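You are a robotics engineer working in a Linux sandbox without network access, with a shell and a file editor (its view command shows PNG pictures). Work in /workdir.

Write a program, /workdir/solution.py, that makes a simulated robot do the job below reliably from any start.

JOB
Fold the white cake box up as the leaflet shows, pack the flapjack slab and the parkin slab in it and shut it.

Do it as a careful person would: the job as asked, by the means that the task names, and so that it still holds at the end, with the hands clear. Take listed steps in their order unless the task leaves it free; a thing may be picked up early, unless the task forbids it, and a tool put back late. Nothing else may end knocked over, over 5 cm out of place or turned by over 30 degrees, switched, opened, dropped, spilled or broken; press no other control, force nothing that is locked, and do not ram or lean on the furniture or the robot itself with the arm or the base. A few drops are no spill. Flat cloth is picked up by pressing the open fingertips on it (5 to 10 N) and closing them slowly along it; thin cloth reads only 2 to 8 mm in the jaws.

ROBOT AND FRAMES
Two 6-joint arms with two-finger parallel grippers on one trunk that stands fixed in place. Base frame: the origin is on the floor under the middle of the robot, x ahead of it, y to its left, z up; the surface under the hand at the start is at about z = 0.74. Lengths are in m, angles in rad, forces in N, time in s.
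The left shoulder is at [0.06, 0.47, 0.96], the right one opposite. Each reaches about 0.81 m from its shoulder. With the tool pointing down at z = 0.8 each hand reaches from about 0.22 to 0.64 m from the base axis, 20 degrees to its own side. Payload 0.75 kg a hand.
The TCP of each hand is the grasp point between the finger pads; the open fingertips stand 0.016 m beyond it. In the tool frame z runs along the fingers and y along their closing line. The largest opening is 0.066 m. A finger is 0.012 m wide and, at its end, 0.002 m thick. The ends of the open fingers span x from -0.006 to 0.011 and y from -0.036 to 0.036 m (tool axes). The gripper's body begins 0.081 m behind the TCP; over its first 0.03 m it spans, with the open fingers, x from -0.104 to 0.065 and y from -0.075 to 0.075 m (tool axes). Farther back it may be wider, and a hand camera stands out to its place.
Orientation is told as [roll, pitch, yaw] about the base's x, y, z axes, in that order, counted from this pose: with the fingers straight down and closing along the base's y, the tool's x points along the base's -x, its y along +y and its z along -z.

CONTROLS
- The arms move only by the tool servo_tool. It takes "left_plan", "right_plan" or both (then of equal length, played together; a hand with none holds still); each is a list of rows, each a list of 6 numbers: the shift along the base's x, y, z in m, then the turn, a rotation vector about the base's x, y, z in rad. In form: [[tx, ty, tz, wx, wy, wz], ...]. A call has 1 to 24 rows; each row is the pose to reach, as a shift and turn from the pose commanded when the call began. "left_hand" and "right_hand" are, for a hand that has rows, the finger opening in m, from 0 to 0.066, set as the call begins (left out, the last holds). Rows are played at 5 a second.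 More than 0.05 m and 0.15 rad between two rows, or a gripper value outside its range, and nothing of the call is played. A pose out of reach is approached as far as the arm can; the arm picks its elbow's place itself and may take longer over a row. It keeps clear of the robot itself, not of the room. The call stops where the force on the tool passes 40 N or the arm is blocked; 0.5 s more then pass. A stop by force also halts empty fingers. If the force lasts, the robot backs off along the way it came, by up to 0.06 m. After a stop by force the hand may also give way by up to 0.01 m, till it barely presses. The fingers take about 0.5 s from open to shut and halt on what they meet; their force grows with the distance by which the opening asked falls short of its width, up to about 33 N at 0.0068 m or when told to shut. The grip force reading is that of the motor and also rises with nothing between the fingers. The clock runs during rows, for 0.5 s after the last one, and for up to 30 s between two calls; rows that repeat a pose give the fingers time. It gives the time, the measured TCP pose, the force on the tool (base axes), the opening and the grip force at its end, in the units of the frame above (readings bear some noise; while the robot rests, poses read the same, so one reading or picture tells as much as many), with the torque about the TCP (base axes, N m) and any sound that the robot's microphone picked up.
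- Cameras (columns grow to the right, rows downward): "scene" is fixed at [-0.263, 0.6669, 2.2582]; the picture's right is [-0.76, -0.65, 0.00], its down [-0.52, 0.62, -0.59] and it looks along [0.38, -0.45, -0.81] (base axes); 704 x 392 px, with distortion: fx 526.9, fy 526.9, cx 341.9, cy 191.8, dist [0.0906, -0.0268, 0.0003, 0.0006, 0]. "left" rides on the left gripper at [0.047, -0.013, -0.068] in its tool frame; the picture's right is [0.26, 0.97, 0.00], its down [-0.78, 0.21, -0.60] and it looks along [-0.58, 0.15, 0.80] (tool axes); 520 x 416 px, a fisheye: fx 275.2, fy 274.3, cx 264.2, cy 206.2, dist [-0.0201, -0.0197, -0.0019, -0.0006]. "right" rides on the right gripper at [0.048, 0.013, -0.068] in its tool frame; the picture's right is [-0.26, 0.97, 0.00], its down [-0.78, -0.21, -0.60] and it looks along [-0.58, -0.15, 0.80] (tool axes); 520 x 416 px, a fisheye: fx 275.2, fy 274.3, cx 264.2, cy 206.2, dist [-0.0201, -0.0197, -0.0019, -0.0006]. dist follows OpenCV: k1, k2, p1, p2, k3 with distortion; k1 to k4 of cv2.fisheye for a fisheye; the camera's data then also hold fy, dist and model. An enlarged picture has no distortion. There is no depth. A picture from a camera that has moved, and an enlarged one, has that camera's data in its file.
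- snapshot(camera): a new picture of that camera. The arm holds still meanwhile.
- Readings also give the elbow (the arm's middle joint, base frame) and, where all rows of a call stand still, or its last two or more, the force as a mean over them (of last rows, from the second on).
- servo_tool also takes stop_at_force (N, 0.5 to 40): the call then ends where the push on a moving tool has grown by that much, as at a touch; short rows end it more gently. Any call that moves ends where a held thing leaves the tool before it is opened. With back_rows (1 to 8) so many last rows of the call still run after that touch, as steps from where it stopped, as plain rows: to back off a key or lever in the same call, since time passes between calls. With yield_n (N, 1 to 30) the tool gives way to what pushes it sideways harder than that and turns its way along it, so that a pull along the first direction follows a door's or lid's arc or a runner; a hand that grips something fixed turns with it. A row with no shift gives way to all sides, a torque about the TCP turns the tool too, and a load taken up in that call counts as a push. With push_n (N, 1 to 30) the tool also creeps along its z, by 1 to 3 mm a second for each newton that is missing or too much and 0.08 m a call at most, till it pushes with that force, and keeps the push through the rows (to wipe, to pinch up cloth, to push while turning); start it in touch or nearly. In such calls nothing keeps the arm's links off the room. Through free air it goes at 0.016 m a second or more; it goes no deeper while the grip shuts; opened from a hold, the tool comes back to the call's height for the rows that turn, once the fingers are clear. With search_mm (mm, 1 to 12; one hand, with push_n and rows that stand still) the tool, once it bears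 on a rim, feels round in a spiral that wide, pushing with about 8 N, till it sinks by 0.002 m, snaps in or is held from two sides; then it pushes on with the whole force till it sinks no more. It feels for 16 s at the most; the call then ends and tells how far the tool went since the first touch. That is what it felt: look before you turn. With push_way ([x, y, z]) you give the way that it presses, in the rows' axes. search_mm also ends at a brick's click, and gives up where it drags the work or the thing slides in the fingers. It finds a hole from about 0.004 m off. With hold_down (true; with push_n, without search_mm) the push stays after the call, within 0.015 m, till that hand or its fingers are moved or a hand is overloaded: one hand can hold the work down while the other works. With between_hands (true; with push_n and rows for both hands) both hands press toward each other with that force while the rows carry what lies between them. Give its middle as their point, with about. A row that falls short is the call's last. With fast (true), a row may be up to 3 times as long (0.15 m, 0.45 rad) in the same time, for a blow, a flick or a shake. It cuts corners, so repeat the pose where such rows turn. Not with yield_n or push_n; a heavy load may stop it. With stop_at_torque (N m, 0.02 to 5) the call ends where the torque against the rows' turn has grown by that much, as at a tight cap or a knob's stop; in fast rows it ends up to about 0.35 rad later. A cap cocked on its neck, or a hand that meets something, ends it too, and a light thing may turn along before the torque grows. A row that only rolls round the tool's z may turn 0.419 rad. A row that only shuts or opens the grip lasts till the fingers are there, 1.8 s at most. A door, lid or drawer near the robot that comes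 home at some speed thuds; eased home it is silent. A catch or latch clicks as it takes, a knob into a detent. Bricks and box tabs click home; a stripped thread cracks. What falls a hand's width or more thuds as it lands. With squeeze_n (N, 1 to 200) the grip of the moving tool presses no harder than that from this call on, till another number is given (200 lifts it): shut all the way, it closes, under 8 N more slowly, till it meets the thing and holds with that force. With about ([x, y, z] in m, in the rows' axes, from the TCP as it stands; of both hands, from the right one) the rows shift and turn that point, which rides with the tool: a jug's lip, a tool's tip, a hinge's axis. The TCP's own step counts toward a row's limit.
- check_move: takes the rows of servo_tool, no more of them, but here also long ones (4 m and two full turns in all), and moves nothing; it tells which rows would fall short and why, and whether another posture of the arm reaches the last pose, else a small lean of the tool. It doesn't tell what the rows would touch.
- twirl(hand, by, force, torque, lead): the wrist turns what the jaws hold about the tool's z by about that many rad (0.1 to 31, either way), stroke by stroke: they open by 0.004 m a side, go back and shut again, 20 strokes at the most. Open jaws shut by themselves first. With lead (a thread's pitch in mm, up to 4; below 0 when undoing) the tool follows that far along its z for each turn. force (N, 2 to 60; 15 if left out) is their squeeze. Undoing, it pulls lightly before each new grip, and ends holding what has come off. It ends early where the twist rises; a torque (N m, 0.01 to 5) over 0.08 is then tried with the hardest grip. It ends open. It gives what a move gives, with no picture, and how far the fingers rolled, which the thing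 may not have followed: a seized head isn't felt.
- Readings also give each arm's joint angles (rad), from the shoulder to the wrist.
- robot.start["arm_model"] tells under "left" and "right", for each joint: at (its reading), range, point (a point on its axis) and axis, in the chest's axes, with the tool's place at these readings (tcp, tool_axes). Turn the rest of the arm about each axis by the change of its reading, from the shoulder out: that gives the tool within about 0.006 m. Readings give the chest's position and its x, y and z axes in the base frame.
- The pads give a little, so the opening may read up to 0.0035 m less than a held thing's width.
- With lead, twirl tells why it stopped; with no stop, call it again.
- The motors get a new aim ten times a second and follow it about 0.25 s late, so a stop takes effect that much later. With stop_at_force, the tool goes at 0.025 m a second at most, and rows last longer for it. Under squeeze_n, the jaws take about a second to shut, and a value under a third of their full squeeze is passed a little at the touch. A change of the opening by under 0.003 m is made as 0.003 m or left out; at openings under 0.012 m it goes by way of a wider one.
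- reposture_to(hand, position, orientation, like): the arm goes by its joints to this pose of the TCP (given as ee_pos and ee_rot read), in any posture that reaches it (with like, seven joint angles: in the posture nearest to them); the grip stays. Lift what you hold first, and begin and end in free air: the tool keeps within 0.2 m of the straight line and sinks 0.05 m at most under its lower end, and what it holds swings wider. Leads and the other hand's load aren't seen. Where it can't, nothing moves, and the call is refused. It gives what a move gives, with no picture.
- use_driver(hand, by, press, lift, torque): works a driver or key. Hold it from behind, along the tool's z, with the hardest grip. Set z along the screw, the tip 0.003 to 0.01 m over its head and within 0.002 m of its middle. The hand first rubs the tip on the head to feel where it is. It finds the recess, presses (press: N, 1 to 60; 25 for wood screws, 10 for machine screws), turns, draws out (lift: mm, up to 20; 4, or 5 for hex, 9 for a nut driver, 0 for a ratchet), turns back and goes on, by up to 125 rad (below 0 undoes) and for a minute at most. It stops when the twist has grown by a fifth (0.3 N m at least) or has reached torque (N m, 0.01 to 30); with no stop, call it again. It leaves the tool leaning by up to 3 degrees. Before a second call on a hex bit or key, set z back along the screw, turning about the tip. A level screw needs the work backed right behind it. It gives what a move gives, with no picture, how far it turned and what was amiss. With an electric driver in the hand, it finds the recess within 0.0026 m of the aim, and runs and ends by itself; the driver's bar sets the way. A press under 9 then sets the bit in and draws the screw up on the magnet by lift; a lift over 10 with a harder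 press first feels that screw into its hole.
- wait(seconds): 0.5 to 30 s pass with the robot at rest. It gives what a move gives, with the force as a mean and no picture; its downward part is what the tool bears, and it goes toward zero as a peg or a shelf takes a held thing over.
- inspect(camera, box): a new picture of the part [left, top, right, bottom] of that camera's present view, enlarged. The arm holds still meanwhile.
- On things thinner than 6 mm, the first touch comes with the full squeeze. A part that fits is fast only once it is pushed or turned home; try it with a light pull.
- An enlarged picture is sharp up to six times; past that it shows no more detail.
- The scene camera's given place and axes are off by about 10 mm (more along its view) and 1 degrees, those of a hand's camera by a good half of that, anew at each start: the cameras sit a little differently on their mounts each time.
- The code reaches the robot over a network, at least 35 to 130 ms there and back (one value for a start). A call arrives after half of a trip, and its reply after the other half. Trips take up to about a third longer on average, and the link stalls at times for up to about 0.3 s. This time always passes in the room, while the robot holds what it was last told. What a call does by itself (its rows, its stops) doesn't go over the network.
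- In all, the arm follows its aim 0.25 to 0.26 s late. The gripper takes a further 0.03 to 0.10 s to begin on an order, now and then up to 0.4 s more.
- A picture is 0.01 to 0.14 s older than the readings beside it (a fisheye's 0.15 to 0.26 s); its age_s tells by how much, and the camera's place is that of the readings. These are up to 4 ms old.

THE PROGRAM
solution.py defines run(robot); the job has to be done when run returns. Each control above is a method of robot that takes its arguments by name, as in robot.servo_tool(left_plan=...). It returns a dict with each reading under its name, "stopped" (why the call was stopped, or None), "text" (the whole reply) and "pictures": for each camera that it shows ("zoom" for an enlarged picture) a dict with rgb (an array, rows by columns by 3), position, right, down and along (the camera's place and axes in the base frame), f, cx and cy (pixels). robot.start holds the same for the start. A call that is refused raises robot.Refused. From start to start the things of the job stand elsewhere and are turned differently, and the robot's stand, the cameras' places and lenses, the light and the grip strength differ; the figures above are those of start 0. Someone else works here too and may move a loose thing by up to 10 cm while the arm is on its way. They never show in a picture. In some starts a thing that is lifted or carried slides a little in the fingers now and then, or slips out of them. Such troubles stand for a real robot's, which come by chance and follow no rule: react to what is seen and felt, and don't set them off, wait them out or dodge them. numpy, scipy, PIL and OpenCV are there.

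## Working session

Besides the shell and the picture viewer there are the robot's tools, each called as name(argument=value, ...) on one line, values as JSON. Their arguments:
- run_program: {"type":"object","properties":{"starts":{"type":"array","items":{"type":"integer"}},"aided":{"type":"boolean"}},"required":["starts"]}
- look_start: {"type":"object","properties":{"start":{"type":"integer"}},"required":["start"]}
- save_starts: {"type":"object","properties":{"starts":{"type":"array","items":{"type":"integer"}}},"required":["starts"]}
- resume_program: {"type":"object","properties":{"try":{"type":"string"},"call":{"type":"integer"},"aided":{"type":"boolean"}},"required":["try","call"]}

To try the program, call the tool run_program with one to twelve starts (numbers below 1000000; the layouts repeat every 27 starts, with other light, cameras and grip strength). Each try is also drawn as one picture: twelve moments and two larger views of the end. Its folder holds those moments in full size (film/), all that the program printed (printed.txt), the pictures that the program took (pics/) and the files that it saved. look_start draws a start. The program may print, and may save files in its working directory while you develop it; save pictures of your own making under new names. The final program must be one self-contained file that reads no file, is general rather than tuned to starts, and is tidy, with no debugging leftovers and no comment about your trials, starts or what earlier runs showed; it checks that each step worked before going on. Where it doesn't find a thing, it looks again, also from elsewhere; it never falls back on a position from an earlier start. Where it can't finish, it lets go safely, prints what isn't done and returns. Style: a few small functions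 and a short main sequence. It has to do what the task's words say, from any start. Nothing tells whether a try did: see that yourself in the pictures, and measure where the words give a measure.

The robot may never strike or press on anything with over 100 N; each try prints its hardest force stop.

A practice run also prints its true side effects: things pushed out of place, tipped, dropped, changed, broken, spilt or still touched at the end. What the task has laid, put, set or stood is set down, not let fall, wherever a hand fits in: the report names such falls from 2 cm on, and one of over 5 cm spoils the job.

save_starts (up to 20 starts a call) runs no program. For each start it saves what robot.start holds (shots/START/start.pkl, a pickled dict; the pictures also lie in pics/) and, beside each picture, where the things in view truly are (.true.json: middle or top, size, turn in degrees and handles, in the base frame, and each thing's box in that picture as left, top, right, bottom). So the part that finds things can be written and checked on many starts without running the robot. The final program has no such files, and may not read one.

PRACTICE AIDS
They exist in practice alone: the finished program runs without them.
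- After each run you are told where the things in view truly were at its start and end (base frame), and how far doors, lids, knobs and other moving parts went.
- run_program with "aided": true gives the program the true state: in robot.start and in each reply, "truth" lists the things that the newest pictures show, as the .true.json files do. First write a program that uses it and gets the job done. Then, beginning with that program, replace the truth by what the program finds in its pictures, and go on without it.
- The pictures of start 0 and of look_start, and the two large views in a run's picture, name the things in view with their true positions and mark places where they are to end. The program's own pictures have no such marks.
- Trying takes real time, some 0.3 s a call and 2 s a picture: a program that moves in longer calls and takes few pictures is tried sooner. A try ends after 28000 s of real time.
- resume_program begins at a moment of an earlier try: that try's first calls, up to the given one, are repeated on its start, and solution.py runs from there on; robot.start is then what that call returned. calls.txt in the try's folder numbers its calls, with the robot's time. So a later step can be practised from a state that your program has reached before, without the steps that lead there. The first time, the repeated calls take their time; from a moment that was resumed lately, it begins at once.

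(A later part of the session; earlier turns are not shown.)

```bash
cd /workdir/dev; ls -la; wc -l *.py; cat core.py
```

```text
total 2024
drwxr-xr-x 2 agent agent   4096 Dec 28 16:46 .
drwxr-xr-x 7 agent agent   4096 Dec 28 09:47 ..
-rw-r--r-- 1 agent agent 843183 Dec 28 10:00 005_start12.pkl
-rw-r--r-- 1 agent agent 891440 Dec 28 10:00 005_start22.pkl
-rw-r--r-- 1 agent agent    688 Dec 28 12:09 an1.py
-rw-r--r-- 1 agent agent    824 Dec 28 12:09 an2.py
-rw-r--r-- 1 agent agent   2198 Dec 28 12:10 an3.py
-rw-r--r-- 1 agent agent   1730 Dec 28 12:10 an4.py
-rw-r--r-- 1 agent agent    685 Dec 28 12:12 an5.py
-rw-r--r-- 1 agent agent   5549 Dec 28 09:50 base.py
-rw-r--r-- 1 agent agent   2726 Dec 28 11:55 box.py
-rw-r--r-- 1 agent agent   1389 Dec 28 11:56 c1.py
-rw-r--r-- 1 agent agent   1584 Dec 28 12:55 c2.py
-rw-r--r-- 1 agent agent    530 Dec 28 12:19 c3.py
-rw-r--r-- 1 agent agent   1496 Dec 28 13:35 c4.py
-rw-r--r-- 1 agent agent    593 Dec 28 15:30 c5.py
-rw-r--r-- 1 agent agent   2161 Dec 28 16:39 c6.py
-rw-r--r-- 1 agent agent    591 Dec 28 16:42 c7.py
-rw-r--r-- 1 agent agent    436 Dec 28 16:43 c8.py
-rw-r--r-- 1 agent agent    619 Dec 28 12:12 cal11.py
-rw-r--r-- 1 agent agent   4613 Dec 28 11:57 chk.py
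-rw-r--r-- 1 agent agent  15722 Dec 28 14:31 core.py
-rw-r--r-- 1 agent agent   6707 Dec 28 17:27 dbg.py
-rw-r--r-- 1 agent agent    844 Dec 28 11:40 dev1.py
-rw-r--r-- 1 agent agent   1552 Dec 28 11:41 dev2.py
-rw-r--r-- 1 agent agent    659 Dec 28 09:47 e1.py
-rw-r--r-- 1 agent agent   1219 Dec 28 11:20 e10.py
-rw-r--r-- 1 agent agent    639 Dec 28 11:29 e11.py
-rw-r--r-- 1 agent agent   1890 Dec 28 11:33 e12.py
-rw-r--r-- 1 agent agent   1044 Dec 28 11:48 e13.py
-rw-r--r-- 1 agent agent   3801 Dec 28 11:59 e14.py
-rw-r--r-- 1 agent agent    677 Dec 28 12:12 e15.py
-rw-r--r-- 1 agent agent    328 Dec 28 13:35 e16.py
-rw-r--r-- 1 agent agent   1151 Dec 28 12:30 e17.py
-rw-r--r-- 1 agent agent    700 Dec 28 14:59 e18.py
-rw-r--r-- 1 agent agent    292 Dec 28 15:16 e19.py
-rw-r--r-- 1 agent agent   1885 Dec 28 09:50 e2.py
-rw-r--r-- 1 agent agent    276 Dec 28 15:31 e20.py
-rw-r--r-- 1 agent agent   1001 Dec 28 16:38 e21.py
-rw-r--r-- 1 agent agent   1397 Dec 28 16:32 e22.py
-rw-r--r-- 1 agent agent    184 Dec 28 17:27 e23.py
-rw-r--r-- 1 agent agent    466 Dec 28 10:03 e3.py
-rw-r--r-- 1 agent agent   1004 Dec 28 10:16 e4.py
-rw-r--r-- 1 agent agent    678 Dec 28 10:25 e5.py
-rw-r--r-- 1 agent agent   1109 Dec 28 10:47 e6.py
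-rw-r--r-- 1 agent agent   1103 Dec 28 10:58 e7.py
-rw-r--r-- 1 agent agent    966 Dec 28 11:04 e8.py
-rw-r--r-- 1 agent agent   1045 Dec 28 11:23 e9.py
-rw-r--r-- 1 agent agent   3294 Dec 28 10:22 fing.py
-rw-r--r-- 1 agent agent   3881 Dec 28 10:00 fit0.py
-rw-r--r-- 1 agent agent   3431 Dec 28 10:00 fit1.py
-rw-r--r-- 1 agent agent   2074 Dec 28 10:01 fit2.py
-rw-r--r-- 1 agent agent   1958 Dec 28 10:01 fit3.py
-rw-r--r-- 1 agent agent   3600 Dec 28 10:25 flat.py
-rw-r--r-- 1 agent agent   1353 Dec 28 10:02 fr.py
-rw-r--r-- 1 agent agent    582 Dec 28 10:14 fr2.py
-rw-r--r-- 1 agent agent    860 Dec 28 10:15 fr3.py
-rw-r--r-- 1 agent agent   1468 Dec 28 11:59 g1.py
-rwxr-xr-x 1 agent agent     80 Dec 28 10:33 last.sh
-rw-r--r-- 1 agent agent    664 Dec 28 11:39 lg.py
-rw-r--r-- 1 agent agent   1813 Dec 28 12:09 lib.py
-rwxr-xr-x 1 agent agent    582 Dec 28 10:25 mk.py
-rwxr-xr-x 1 agent agent     55 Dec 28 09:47 mk.sh
-rw-r--r-- 1 agent agent    996 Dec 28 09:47 mont.py
-rw-r--r-- 1 agent agent    620 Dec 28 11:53 ortho.py
-rw-r--r-- 1 agent agent   1211 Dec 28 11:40 ov.py
-rw-r--r-- 1 agent agent   1069 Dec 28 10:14 plot.py
-rw-r--r-- 1 agent agent   2217 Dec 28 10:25 see.py
-rw-r--r-- 1 agent agent   1419 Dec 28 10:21 shape.py
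-rw-r--r-- 1 agent agent    791 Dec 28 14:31 slab.py
-rw-r--r-- 1 agent agent   6043 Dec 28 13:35 steps.py
-rw-r--r-- 1 agent agent   3088 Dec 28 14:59 steps2.py
-rw-r--r-- 1 agent agent   6640 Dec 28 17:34 steps3.py
-rw-r--r-- 1 agent agent   1484 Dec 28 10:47 stiff.py
-rw-r--r-- 1 agent agent   4992 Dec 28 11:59 track.py
     9 an1.py
    11 an2.py
    27 an3.py
    24 an4.py
    12 an5.py
    98 base.py
    50 box.py
    20 c1.py
    20 c2.py
     8 c3.py
    22 c4.py
    10 c5.py
    35 c6.py
    12 c7.py
     8 c8.py
     2 cal11.py
    73 chk.py
   391 core.py
    88 dbg.py
    13 dev1.py
    18 dev2.py
    15 e1.py
    20 e10.py
    13 e11.py
    32 e12.py
    16 e13.py
    15 e14.py
    10 e15.py
     7 e16.py
    16 e17.py
    11 e18.py
     6 e19.py
    36 e2.py
     6 e20.py
    17 e21.py
    22 e22.py
     4 e23.py
    13 e3.py
    16 e4.py
    13 e5.py
    18 e6.py
    18 e7.py
    19 e8.py
    19 e9.py
    51 fing.py
    50 fit0.py
    49 fit1.py
    35 fit2.py
    31 fit3.py
    56 flat.py
    20 fr.py
    11 fr2.py
    14 fr3.py
    30 g1.py
     9 lg.py
    28 lib.py
    12 mk.py
    15 mont.py
    11 ortho.py
    19 ov.py
    16 plot.py
    43 see.py
    17 shape.py
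    18 slab.py
   132 steps.py
    60 steps2.py
   141 steps3.py
    31 stiff.py
   100 track.py
  2312 total
import cv2
import numpy as np
from scipy.ndimage import map_coordinates
from scipy.optimize import least_squares
from scipy.spatial.transform import Rotation

# Lengths are in mm throughout; they become metres only where the robot is called.
TABLE = 740.0
HANDS = ("left", "right")


class Failed(Exception):
    """A step could not be done."""


# ---------------------------------------------------------------- geometry

def vec(*a):
    return np.array(a, float)


def unit(v):
    return v / np.maximum(np.linalg.norm(v, axis=-1, keepdims=True), 1e-9)


def turn(w):
    """Rotation matrix of a rotation vector."""
    return cv2.Rodrigues(np.asarray(w, float))[0]


def turn_of(R):
    return Rotation.from_matrix(R).as_rotvec()


def rx(a):
    return turn((a, 0, 0))


def ry(a):
    return turn((0, a, 0))


def rz(a):
    return turn((0, 0, a))


def pose(R=np.eye(3), p=(0, 0, 0)):
    T = np.eye(4)
    T[:3, :3], T[:3, 3] = R, p
    return T


def nudge(x):
    """Small pose from a shift and a rotation vector."""
    return pose(turn(x[3:6]), x[:3])


def inv(T):
    return pose(T[:3, :3].T, -T[:3, :3].T @ T[:3, 3])


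def put(T, points):
    return np.asarray(points, float) @ T[:3, :3].T + T[:3, 3]


def blend(A, B, t):
    w = turn_of(B[:3, :3] @ A[:3, :3].T)
    return pose(turn(w * t) @ A[:3, :3], A[:3, 3] + (B[:3, 3] - A[:3, 3]) * t)


def gap(A, B):
    """Distance and angle between two poses."""
    return np.linalg.norm(A[:3, 3] - B[:3, 3]), np.linalg.norm(turn_of(A[:3, :3] @ B[:3, :3].T))


def on_table(x, y, yaw):
    return pose(rz(yaw), (x, y, TABLE))


# ---------------------------------------------------------------- the arms

SIGN = {"left": -1, "right": 1}
SHOULDER = {"left": vec(60, 470, 960), "right": vec(60, -470, 960)}
UPPER_ARM, FOREARM, HAND = vec(59.55, 0, 300), 300.0, 199.7
JOINT_RANGE = np.array([[-3.05, 3.05], [-1.81, 1.22], [0.3, 3.1], [-3.05, 3.05], [-1.83, 2.19], [-3.05, 3.05]])
FLANGE = np.array([[0, 0, 1.0], [0, 1, 0], [-1, 0, 0]])
DOWN = np.diag([-1.0, 1, -1])
FRICTION = vec(0.003, 0.001, 0.001, 0.0025, 0.002, 0.004)  # how far an unloaded joint trails its aim, rad
LOAD_FRICTION = vec(0, 0.0014, 0.0019, 0, 0, 0)  # how much further for each N m that it bears
LOAD_SAG = vec(0, 0.0026, 0.0027, 0, 0, 0)  # how far it sags for each N m
STIFFNESS = vec(160, 265, 280, 40, 85, 20) * 1000  # N mm per rad
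MOUNT = {"left": pose(turn((-0.5436, -0.4185, 1.264)), (47.5, -12.6, -67.6)),
         "right": pose(turn((-0.4483, -0.5823, 1.759)), (47.6, 12.7, -68.6))}
OPEN = 66.0
FREE = (0, 0, 0)
REST = vec(0.9, 0.5, 1.2, 0, 0.6, 0)
TIP = vec(3.4, 0, 15)  # middle of the ends of the shut fingers, in the tool frame


def forward(hand, q):
    s = SIGN[hand]
    upper = rz(s * q[0]) @ ry(q[1])
    fore = upper @ ry(q[2] - np.pi / 2)
    R = fore @ rx(s * q[3]) @ ry(q[4]) @ rx(s * q[5])
    return pose(R @ FLANGE, SHOULDER[hand] + upper @ UPPER_ARM + FOREARM * fore[:, 0] + HAND * R[:, 0])


def inverse(hand, T, near=None):
    """Joint angles for a tool pose, with the wrist posture nearest to near; None if it is too far away."""
    s, length = SIGN[hand], np.linalg.norm(UPPER_ARM)
    w = T[:3, 3] - HAND * T[:3, 2] - SHOULDER[hand]
    heading, r, d = np.arctan2(w[1], w[0]), np.hypot(w[0], w[1]), np.linalg.norm(w)
    c = (length ** 2 + d * d - FOREARM ** 2) / (2 * length * d)
    if c >= 1:
        return None
    rise = np.arctan2(w[2], r) + np.arccos(c)
    shoulder = np.arctan2(UPPER_ARM[2], UPPER_ARM[0]) - rise
    pitch = -np.arctan2(w[2] - length * np.sin(rise), r - length * np.cos(rise))
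    M = (rz(heading) @ ry(pitch)).T @ T[:3, :3] @ FLANGE.T
    q = vec(s * heading, shoulder, pitch - shoulder + np.pi / 2, s * np.arctan2(M[1, 0], -M[2, 0]),
            np.arccos(np.clip(M[0, 0], -1, 1)), s * np.arctan2(M[0, 1], M[0, 2]))
    if near is None:
        return q
    return min([near + wrapped(o - near) for o in (q, flipped(q))], key=lambda o: np.abs(o - near).sum())


def wrapped(a):
    return (a + np.pi) % (2 * np.pi) - np.pi


def flipped(q):
    """The wrist's other posture for the same tool pose."""
    return wrapped(q * (1, 1, 1, 1, -1, 1) + (0, 0, 0, np.pi, 0, np.pi))


def weight_load(q):
    """Moments of the arm's own weight about its joints, N m."""
    pitch = q[1] + q[2] - np.pi / 2
    hand = np.cos(pitch) * np.cos(q[4]) - np.sin(pitch) * np.sin(q[4]) * np.cos(q[3])
    elbow = 3.7 * np.cos(pitch) + 0.62 * hand
    return vec(0, elbow + 0.0212 * (ry(q[1]) @ UPPER_ARM)[0], elbow, 0, 0, 0)


def joint_room(q):
    return -1 if q is None else min((q - JOINT_RANGE[:, 0]).min(), (JOINT_RANGE[:, 1] - q).min())


def lean(heading, tilt, roll=0):
    """Tool axes: fingers tilted from straight down toward a heading, then rolled (degrees)."""
    return rz(np.radians(heading)) @ ry(-np.radians(tilt)) @ DOWN @ rz(np.radians(roll))


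def spin(T, point, axis, degrees):
    """The pose T turned about an axis through point."""
    return pose(p=point) @ pose(turn(unit(vec(*axis)) * np.radians(degrees))) @ pose(p=-vec(*point)) @ T


def raised(T, height):
    return pose(p=(0, 0, height)) @ T


def backed(T, distance):
    """The tool pose drawn back along its fingers."""
    return T @ pose(p=(0, 0, -distance))


def tool_at(point, R, part=TIP):
    """Tool pose that has the given part of the tool at point."""
    return pose(R, np.asarray(point, float) - R @ part)


class Arm:
    """One arm: its calibration, its last command and the state of its joints' friction."""

    def __init__(self, hand, reading):
        self.hand = hand
        self.error = np.zeros(12)  # shift and turn of the shoulder, then the joints' offsets
        self.mount = MOUNT[hand]
        self.q = np.delete(reading[hand + "_joint angles"], 2)
        self.read(reading)
        self.restart()

    def read(self, reading):
        R = Rotation.from_euler("xyz", reading[self.hand + "_ee_rot"]).as_matrix() @ DOWN
        self.reading = pose(R, np.array(reading[self.hand + "_ee_pos"]) * 1000)
        joints = np.delete(reading[self.hand + "_joint angles"], 2)
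        q = inverse(self.hand, self.reading, joints)
        self.q = joints if q is None else q
        self.force = np.array(reading[self.hand + "_ft_force"])
        self.opening = reading[self.hand + "_opening"] * 1000

    def restart(self):
        self.command, self.aim = self.reading, self.q
        self.slack, self.sag, self.push = np.zeros(6), np.zeros(6), np.zeros(3)

    def footing(self, error):
        S = pose(p=SHOULDER[self.hand])
        return S @ nudge(error[:6]) @ inv(S)

    def tool(self, q=None, error=None):
        """True tool pose at these joint readings."""
        error = self.error if error is None else error
        return self.footing(error) @ forward(self.hand, (self.q if q is None else q) + error[6:])

    def joints(self, T, near=None):
        """Joint readings at which the tool is truly at T."""
        q = inverse(self.hand, inv(self.footing(self.error)) @ T, None if near is None else near + self.error[6:])
        return None if q is None else q - self.error[6:]

    def row(self, state, origin):
        """The servo row for a state (joint angles, push), leading the joints by their friction."""
        q, self.push = state[:6], state[6:]
        self.slack = np.clip(self.slack + (q - self.aim) / 0.002, -1, 1)
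        return self.rest_row(q, origin)

    def rest_row(self, q, origin):
        self.aim = q
        load = weight_load(q)
        lead = (FRICTION + LOAD_FRICTION * np.abs(load)) * self.slack - LOAD_SAG * load - self.sag
        self.command = forward(self.hand, q + lead + self.strain(q))
        return [*((self.command[:3, 3] - origin[:3, 3]) / 1000), *turn_of(self.command[:3, :3] @ origin[:3, :3].T)]

    def strain(self, q):
        """How far the joints must be led for the fingertips to press with the force self.push."""
        if not self.push.any():
            return 0
        tip = put(forward(self.hand, q), TIP)
        return vec(*[(put(forward(self.hand, q + d), TIP) - tip) @ self.push for d in np.eye(6) * 1e-4]) * 1e4 / STIFFNESS

    def learn_sag(self):
        """In free air: take what the joints fell short by as their sag."""
        self.sag = self.sag + self.q - self.aim
        self.aim = self.q


class Rig:
    """The robot, moved in true (calibrated) poses."""

    def __init__(self, robot):
        self.robot = robot
        self.arms = {h: Arm(h, robot.start) for h in HANDS}
        self.scene_error = np.eye(4)
        self.heard = ""

    def call(self, control, **arguments):
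        reply = getattr(self.robot, control)(**arguments)
        if "left_ee_pos" in reply:
            for arm in self.arms.values():
                arm.read(reply)
            self.heard += reply["text"]
        return reply

    def play(self, tracks, grips=None, rest=False, **options):
        """Run joint tracks (hand: list of joint angles) together; rest takes the lead off at the end."""
        count = max(map(len, tracks.values()))
        steps = list(range(count)) + [None] * rest
        for first in range(0, len(steps), 24):
            arguments = dict(options)
            for hand, track in tracks.items():
                arm, rows = self.arms[hand], []
                origin = arm.command
                for k in steps[first:first + 24]:
                    if k is None:
                        arm.slack = np.zeros(6)
                        rows.append(arm.rest_row(arm.aim, origin))
                    else:
                        rows.append(arm.row(track[min(k, len(track) - 1)], origin))
                arguments[hand + "_plan"] = rows
                if grips and hand in grips:
                    arguments[hand + "_hand"] = grips[hand] / 1000
            reply = self.call("servo_tool", **arguments)
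            if reply["stopped"] or "out of reach" in reply["text"]:
                for hand in tracks:
                    self.arms[hand].restart()
                return False
        return True

    def line(self, hand, stops, step):
        """Track along which the fingertips go straight from stop to stop; a stop is a pose or (pose, push)."""
        arm, P = self.arms[hand], pose(p=TIP)
        q, force, track = arm.aim, arm.push, []
        A = arm.tool(q) @ P
        for stop in stops:
            T, push = stop if isinstance(stop, tuple) else (stop, force)
            B, change = T @ P, vec(*push) - force
            distance, angle = gap(A, B)
            count = int(np.ceil(max(distance / step, angle / min(0.1, step / 60), np.linalg.norm(change) / 7, 0.5)))
            for t in (np.arange(count) + 1) / count:
                q = arm.joints(blend(A, B, t) @ inv(P), q)
                if joint_room(q) < 0:
                    raise Failed(f"the {hand} arm cannot reach its work")
                track.append(np.r_[q, force + change * t])
            A, force = B, force + change
        return track

    def swing(self, hand, T):
        """Track that goes straight in the joints' angles."""
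        arm = self.arms[hand]
        q = arm.joints(T)
        if joint_room(q) < 0:
            raise Failed(f"the {hand} arm cannot reach its work")
        path = [arm.tool(arm.aim + (q - arm.aim) * t) for t in np.linspace(0, 1, 13)]
        need = max(max(d / 33, a / 0.11) for d, a in map(gap, path, path[1:]))
        count = int(np.ceil(max(12 * need, np.abs(q - arm.aim).max() / 0.2, 1)))
        return [np.r_[arm.aim + (q - arm.aim) * (k + 1) / count, 0, 0, 0] for k in range(count)]

    def posture(self, hand, T, near=REST):
        """Go by the joints, through free air, to the posture for T that is nearest to near."""
        arm = self.arms[hand]
        q = arm.joints(T, near)
        if joint_room(q) < 0:
            raise Failed(f"the {hand} arm cannot reach its work")
        goal = forward(hand, q - LOAD_SAG * weight_load(q))
        self.call("reposture_to", hand=hand, position=list(goal[:3, 3] / 1000), like=list(np.insert(q, 2, 0)),
                  orientation=list(Rotation.from_matrix(goal[:3, :3] @ DOWN).as_euler("xyz")))
        arm.restart()
        arm.command, arm.aim = goal, q

    def move(self, hand, *stops, step=6.0, grip=None, hold=0, **options):
        track = self.line(hand, stops, step)
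        return self.play({hand: track + track[-1:] * hold}, None if grip is None else {hand: grip}, **options)

    def settle(self, hand, T, within=1.0):
        """In free air: correct until the fingertips are at their goal."""
        arm = self.arms[hand]
        for _ in range(4):
            off = np.linalg.norm(put(arm.tool(), TIP) - put(T, TIP))
            if np.linalg.norm(arm.force) > 13:
                raise Failed(f"the {hand} hand has met something on its way")
            arm.learn_sag()
            if off < within:
                return
            self.move(hand, T, step=10, hold=2, rest=True)

    def reach(self, hand, *poses, step=25.0, grip=None, within=1.2):
        """Go through free air and end exactly at the last pose."""
        self.move(hand, *[(T, FREE) for T in poses], step=step, grip=grip, hold=2, rest=True)
        self.settle(hand, poses[-1], within)

    def picture(self, camera, box=None):
        reply = self.call("snapshot", camera=camera) if box is None else self.call("inspect", camera=camera, box=box)
        view = View(reply["pictures"][camera if box is None else "zoom"])
        if camera == "scene":
            view.pose = view.given @ self.scene_error
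        else:
            arm = self.arms[camera]
            view.q = inverse(camera, view.given @ inv(MOUNT[camera]), arm.q)
            view.pose = arm.tool(view.q) @ arm.mount
        return view


# ---------------------------------------------------------------- cameras

class View:
    """A picture with its camera's lens and pose."""

    def __init__(self, data):
        self.rgb = np.asarray(data["rgb"])
        self.given = pose(np.array([data["right"], data["down"], data["along"]]).T, np.array(data["position"]) * 1000)
        self.pose = self.given
        self.focal, self.centre = vec(data["f"], data.get("fy", data["f"])), vec(data["cx"], data["cy"])
        self.model, self.dist = data.get("model"), data.get("dist")
        self.smooth = cv2.GaussianBlur(self.rgb.astype(np.float32), (0, 0), 0.7)

    def project(self, points, camera=None):
        Q = put(inv(self.pose if camera is None else camera), points)
        if self.model == "fisheye":
            r = np.hypot(Q[..., 0], Q[..., 1])
            a = np.minimum(np.arctan2(r, Q[..., 2]), 1.35)
            bent = a * np.polyval([*self.dist[::-1], 1], a * a)
            xy = Q[..., :2] * (bent / np.maximum(r, 1e-9))[..., None]
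        else:
            xy = Q[..., :2] / np.maximum(Q[..., 2:], 1)
            if self.model == "radial":
                k1, k2, p1, p2, k3 = self.dist
                x, y = np.clip(xy[..., 0], -1.4, 1.4), np.clip(xy[..., 1], -1.0, 1.0)
                r2 = x * x + y * y
                s = 1 + r2 * (k1 + r2 * (k2 + r2 * k3))
                xy = np.stack([x * s + 2 * p1 * x * y + p2 * (r2 + 2 * x * x), y * s + p1 * (r2 + 2 * y * y) + 2 * p2 * x * y], -1)
        return xy * self.focal + self.centre

    def colours(self, pixels):
        """Colours at these pixels; NaN outside the picture."""
        at = [pixels[..., 1], pixels[..., 0]]
        return np.stack([map_coordinates(self.smooth[..., k], at, order=1, cval=np.nan) for k in range(3)], -1)

    def across(self, points, tangents, camera=None):
        """Pixels of points on edges, and the edges' normals in the picture."""
        u = self.project(points, camera)
        t = unit(self.project(points + tangents, camera) - u)
        return u, np.c_[-t[:, 1], t[:, 0]]
```

```bash
cd /workdir/dev; cat see.py box.py track.py
```

```text
# ---------------------------------------------------------------- edges

def peak(score, slope):
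    """Index (with fraction) of the best score in each row."""
    k, i = np.clip(score.argmax(1), 1, score.shape[1] - 2), np.arange(len(score))
    a, b, c = slope[i, k - 1], slope[i, k], slope[i, k + 1]
    return k + np.clip(0.5 * (a - c) / np.minimum(a - 2 * b + c, -1e-3), -1, 1)


def fit(residuals, start, scale, soft):
    return least_squares(residuals, start, x_scale=scale, loss="cauchy", f_scale=soft, max_nfev=12).x


FINGER_EDGES = np.array([[18.27, 22.32, -33.87], [8.33, 1.77, 14.8], [8.33, 0, 14.8], [-1.53, -0.07, 14.8], [-24.26, 6.09, -49.71]])
MOUNT_SPREAD = vec(6, 6, 6, 0.007, 0.007, 0.007)


def find_mount(arm, views):
    """The hand camera's true place on the gripper, from the outline of the open fingers."""
    points, tangents = [], []
    for s in (-1, 1):
        V = (FINGER_EDGES + (0, arm.opening / 2, 0)) * (1, s, 1)
        for a, ts in ((0, np.linspace(0.1, 0.95, 14)), (2, np.linspace(0.25, 0.75, 4)), (3, np.linspace(0.05, 0.85, 16))):
            points += [V[a] + (V[a + 1] - V[a]) * t for t in ts]
            tangents += [unit(V[a + 1] - V[a]) * s] * len(ts)
    points, tangents, x = np.array(points), np.array(tangents), np.zeros(6)

    def camera(x):
        return pose(turn(x[3:]) @ MOUNT[arm.hand][:3, :3], MOUNT[arm.hand][:3, 3] + x[:3])

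    for span in (40, 30, 16, 8, 4, 3):
        u, n = views[0].across(points, tangents, camera(x))
        offsets = np.arange(-span - 1, span + 1.1, 0.5)
        light = np.max([np.nan_to_num(v.colours(u[:, None] + offsets[:, None] * n[:, None])).max(2) for v in views], 0)
        slope = light[:, 4:] - light[:, :-4]
        score = slope * (light[:, :-4] < 0.7 * light[:, 4:]) * (np.minimum.accumulate(light, 1)[:, :-4] < 70)
        found, good = u + (offsets[2] + peak(score, slope) / 2)[:, None] * n, score.max(1) > 20
        x = fit(lambda x: np.r_[((views[0].project(points, camera(x)) - found) * n).sum(1)[good], x / MOUNT_SPREAD * span / 8],
                x, MOUNT_SPREAD, span / 5)
    miss = np.abs(((views[0].project(points, camera(x)) - found) * n).sum(1))
    return camera(x), np.mean(good & (miss < 0.7))


# ---------------------------------------------------------------- the box

CARD = 3.0
# Panels of the blank: parent, the way outward from the crease, the crease's place along that way, outline.
# The blank's x runs toward its far side and its y toward the lid; the near panels mirror the far ones.
PANELS = {
    "base": (None, (0, 0), 0, [(81.5, -76.5), (81.5, 76.5)]),
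    "far side": ("base", (1, 0), 81.5, [(81.5, -73.3), (130, -73.3), (130, 73.3), (81.5, 73.3)]),
    "far front ear": ("far side", (0, -1), 73.3, [(84.7, -73.3), (84.7, -131.7), (118, -131.7), (128, -111.5), (128, -73.3)]),
    "far back ear": ("far side", (0, 1), 73.3, [(128, 73.3), (128, 108), (118, 127.3), (85, 127.3), (85, 73.3)]),
    "front wall": ("base", (0, -1), 76.5, [(83.3, -124.6), (83.3, -82), (82, -76.5)]),
    "wall top": ("front wall", (0, -1), 124.6, [(79, -131.3), (79, -124.6)]),
    "inner wall": ("wall top", (0, -1), 131.3, [(28.5, -176), (30.5, -179), (60.5, -179), (62.5, -176), (75.5, -176), (79, -131.3)]),
    "back wall": ("base", (0, 1), 76.5, [(82, 76.5), (82, 124.7)]),
    "lid": ("back wall", (0, 1), 124.7, [(78.3, 124.7), (78.3, 130), (77, 130), (77, 259.7), (78.3, 259.7), (78.3, 267.8)]),
    "far wing": ("lid", (1, 0), 77, [(77, 130), (85.5, 131.3), (93.5, 136.5), (101.5, 145.5), (109.7, 158), (117.7, 173.7), (117.7, 244.5), (77, 260)]),
    "flap": ("lid", (0, 1), 267.8, [(72, 267.8), (61, 306.6)]),
}
for name, (parent, way, place, outline) in list(PANELS.items()):
    mirrored = np.array(outline)[::-1] * (-1, 1)
    if "far" in name:
        PANELS[name] = (parent, way, place, np.array(outline))
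        PANELS[name.replace("far", "near")] = (parent.replace("far", "near"), (-way[0], way[1]), place, mirrored)
    else:
        PANELS[name] = (parent, way, place, np.r_[outline, mirrored])
CREASES = [name for name in PANELS if name != "base"]


class Box:
    """The blank's pose and how far each crease is folded (degrees)."""

    def __init__(self, T, angles=None):
        self.pose, self.angles = T, dict(angles or dict.fromkeys(CREASES, 0.0))

    def changed(self, T=None, angles=()):
        return Box(self.pose if T is None else T, {**self.angles, **dict(angles)})

    def place(self, name):
        """Takes a panel's points from the flat blank to where they are now."""
        parent, (x, y), place, _ = PANELS[name]
        if parent is None:
            return self.pose
        return self.place(parent) @ spin(np.eye(4), (x * place, y * place, CARD / 2), (y, -x, 0), self.angles[name])


def hold(x, y, heading, roll=90):
    """Tool pose on the flat blank that holds the card by its faces, the fingertips at x, y."""
    return tool_at((x, y, CARD / 2), lean(heading, 90, roll))


# ---------------------------------------------------------------- finding the box in pictures

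SLOTS = [np.array([(26.5, -72), (26.5, -67.5), (63.5, -67.5), (63.5, -72)]) + (shift, 0) for shift in (0, -90)]


def along_outline(outline, spacing, inset):
    """Points along an anticlockwise outline, with their outward normals."""
    rows = []
    for a, b in zip(outline, np.roll(outline, -1, 0)):
        length = np.linalg.norm(b - a)
        for t in np.arange(inset, length - inset + 1e-6, spacing):
            rows.append([*(a + (b - a) * t / length), 0, (b[1] - a[1]) / length, (a[0] - b[0]) / length, 0])
    return np.array(rows).reshape(-1, 6)


RIMS = {name: along_outline(panel[3], 4, 3) for name, panel in PANELS.items()}
RIMS["base"] = np.concatenate([RIMS["base"]] + [along_outline(slot, 4, 2.2) for slot in SLOTS])
RIM = np.concatenate(list(RIMS.values()))
RIM_PANEL = np.concatenate([np.full(len(rim), k) for k, rim in enumerate(RIMS.values())])


def places(box):
    return np.array([box.place(name) for name in PANELS])


def carry(frames, points):
    """Each point by its own frame."""
    return np.einsum("nij,nj->ni", frames[:, :3, :3], points) + frames[:, :3, 3]


def shadow(view, box, camera):
    """Which pixels the card covers."""
    def paint(name, outline, value):
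        flat = along_outline(outline, 6, 0)[:, :3] + (0, 0, CARD / 2)
        cv2.fillPoly(mask, [np.int32(view.project(put(box.place(name), flat), camera) * 8)], value, shift=3)

    mask = np.zeros(view.rgb.shape[:2], np.uint8)
    paint("base", PANELS["base"][3], 1)
    for slot in SLOTS:
        paint("base", slot, 0)
    for name in CREASES:
        paint(name, PANELS[name][3], 1)
    return mask


def silhouette(view, box, camera):
    """The rim points that should stand against the background: index, flat point, pixel and outward normal."""
    frames = places(box)
    eye = np.array([put(inv(T), camera[:3, 3]) for T in frames])[RIM_PANEL]
    points = RIM[:, :3].copy()
    points[:, 2] = CARD * ((eye[:, 2] > CARD / 2) != (((eye - points) * RIM[:, 3:]).sum(1) > 0))
    frames = frames[RIM_PANEL]
    here = carry(frames, points)
    u, n = view.across(here, carry(frames, points + np.cross((0, 0, 1), RIM[:, 3:])) - here, camera)
    n *= np.sign(((view.project(carry(frames, points + RIM[:, 3:]), camera) - u) * n).sum(1))[:, None]
    beyond = u[:, None] + vec(2, 4, 6)[:, None] * n[:, None]
    covered = map_coordinates(shadow(view, box, camera), [beyond[..., 1], beyond[..., 0]], order=0, cval=1).any(1)
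    keep = np.flatnonzero(~covered & (unit(put(inv(camera), here))[:, 2] > 0.45))
    return keep, points[keep], u[keep], n[keep]


def card_edges(view, u, n, span):
    """Along each normal: offsets, and how much the picture there looks like a step from card to wood."""
    offsets = np.arange(-span - 2.5, span + 2.6, 0.5)
    colours = np.nan_to_num(view.colours(u[:, None] + offsets[:, None] * n[:, None]))
    red, blue = colours[..., 0], colours[..., 2]
    pale = blue / (red + 1)
    step = np.maximum(blue[:, 4:-6] - blue[:, 6:-4], 0) / (blue[:, :-10] + 1)
    likely = (pale[:, :-10] > 0.72) & (blue[:, :-10] > 70) & (pale[:, 10:] < 0.72) & (red[:, 10:] > 35) & (blue[:, 10:] < 0.75 * blue[:, :-10])
    return offsets[5:-5], (step * likely / 0.15) ** 2


def align(model, views, spread, blurs, x=None):
    """Fit model(x) -> (box, camera poses) to the card's edges in the views; spread is the prior's deviation.
    Returns x, its deviation, and for each view the rim points that were looked for and those that were found."""
    x = np.zeros(len(spread)) if x is None else x
    for blur in blurs:
        box, cameras = model(x)
        trials = [(places(b), c) for b, c in (model(x + d) for d in np.diag(spread * 0.01))]
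        lines = []
        for k, view in enumerate(views):
            index, points, u, n = silhouette(view, box, cameras[k])
            J = np.array([((view.project(carry(f[RIM_PANEL[index]], points), c[k]) - u) * n).sum(1) for f, c in trials]).T * 100
            offsets, likely = card_edges(view, u, n, np.ceil(3 * blur + 1))
            lines.append((index, J, likely))
        J, likely = np.concatenate([l[1] for l in lines]), np.concatenate([l[2] for l in lines])
        likely /= np.maximum(likely.sum(1, keepdims=True), 2)
        change = np.zeros(len(x))
        for _ in range(6):
            chance = likely * np.exp(-0.5 * ((offsets - (J @ change)[:, None]) / blur) ** 2)
            total = chance.sum(1)
            weight, target = total / (total + 0.05), chance @ offsets / (total + 1e-9)
            trust = J.T * weight / (1.5 * blur) ** 2
            information = trust @ J + np.eye(len(x))
            change = np.linalg.solve(information, trust @ target - x / spread)
        x = x + change * spread
    found = np.split(weight > 0.5, np.cumsum([len(l[0]) for l in lines])[:-1])
    return x, np.sqrt(np.diag(np.linalg.inv(information))) * spread, [(l[0], l[0][f]) for l, f in zip(lines, found)]
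```

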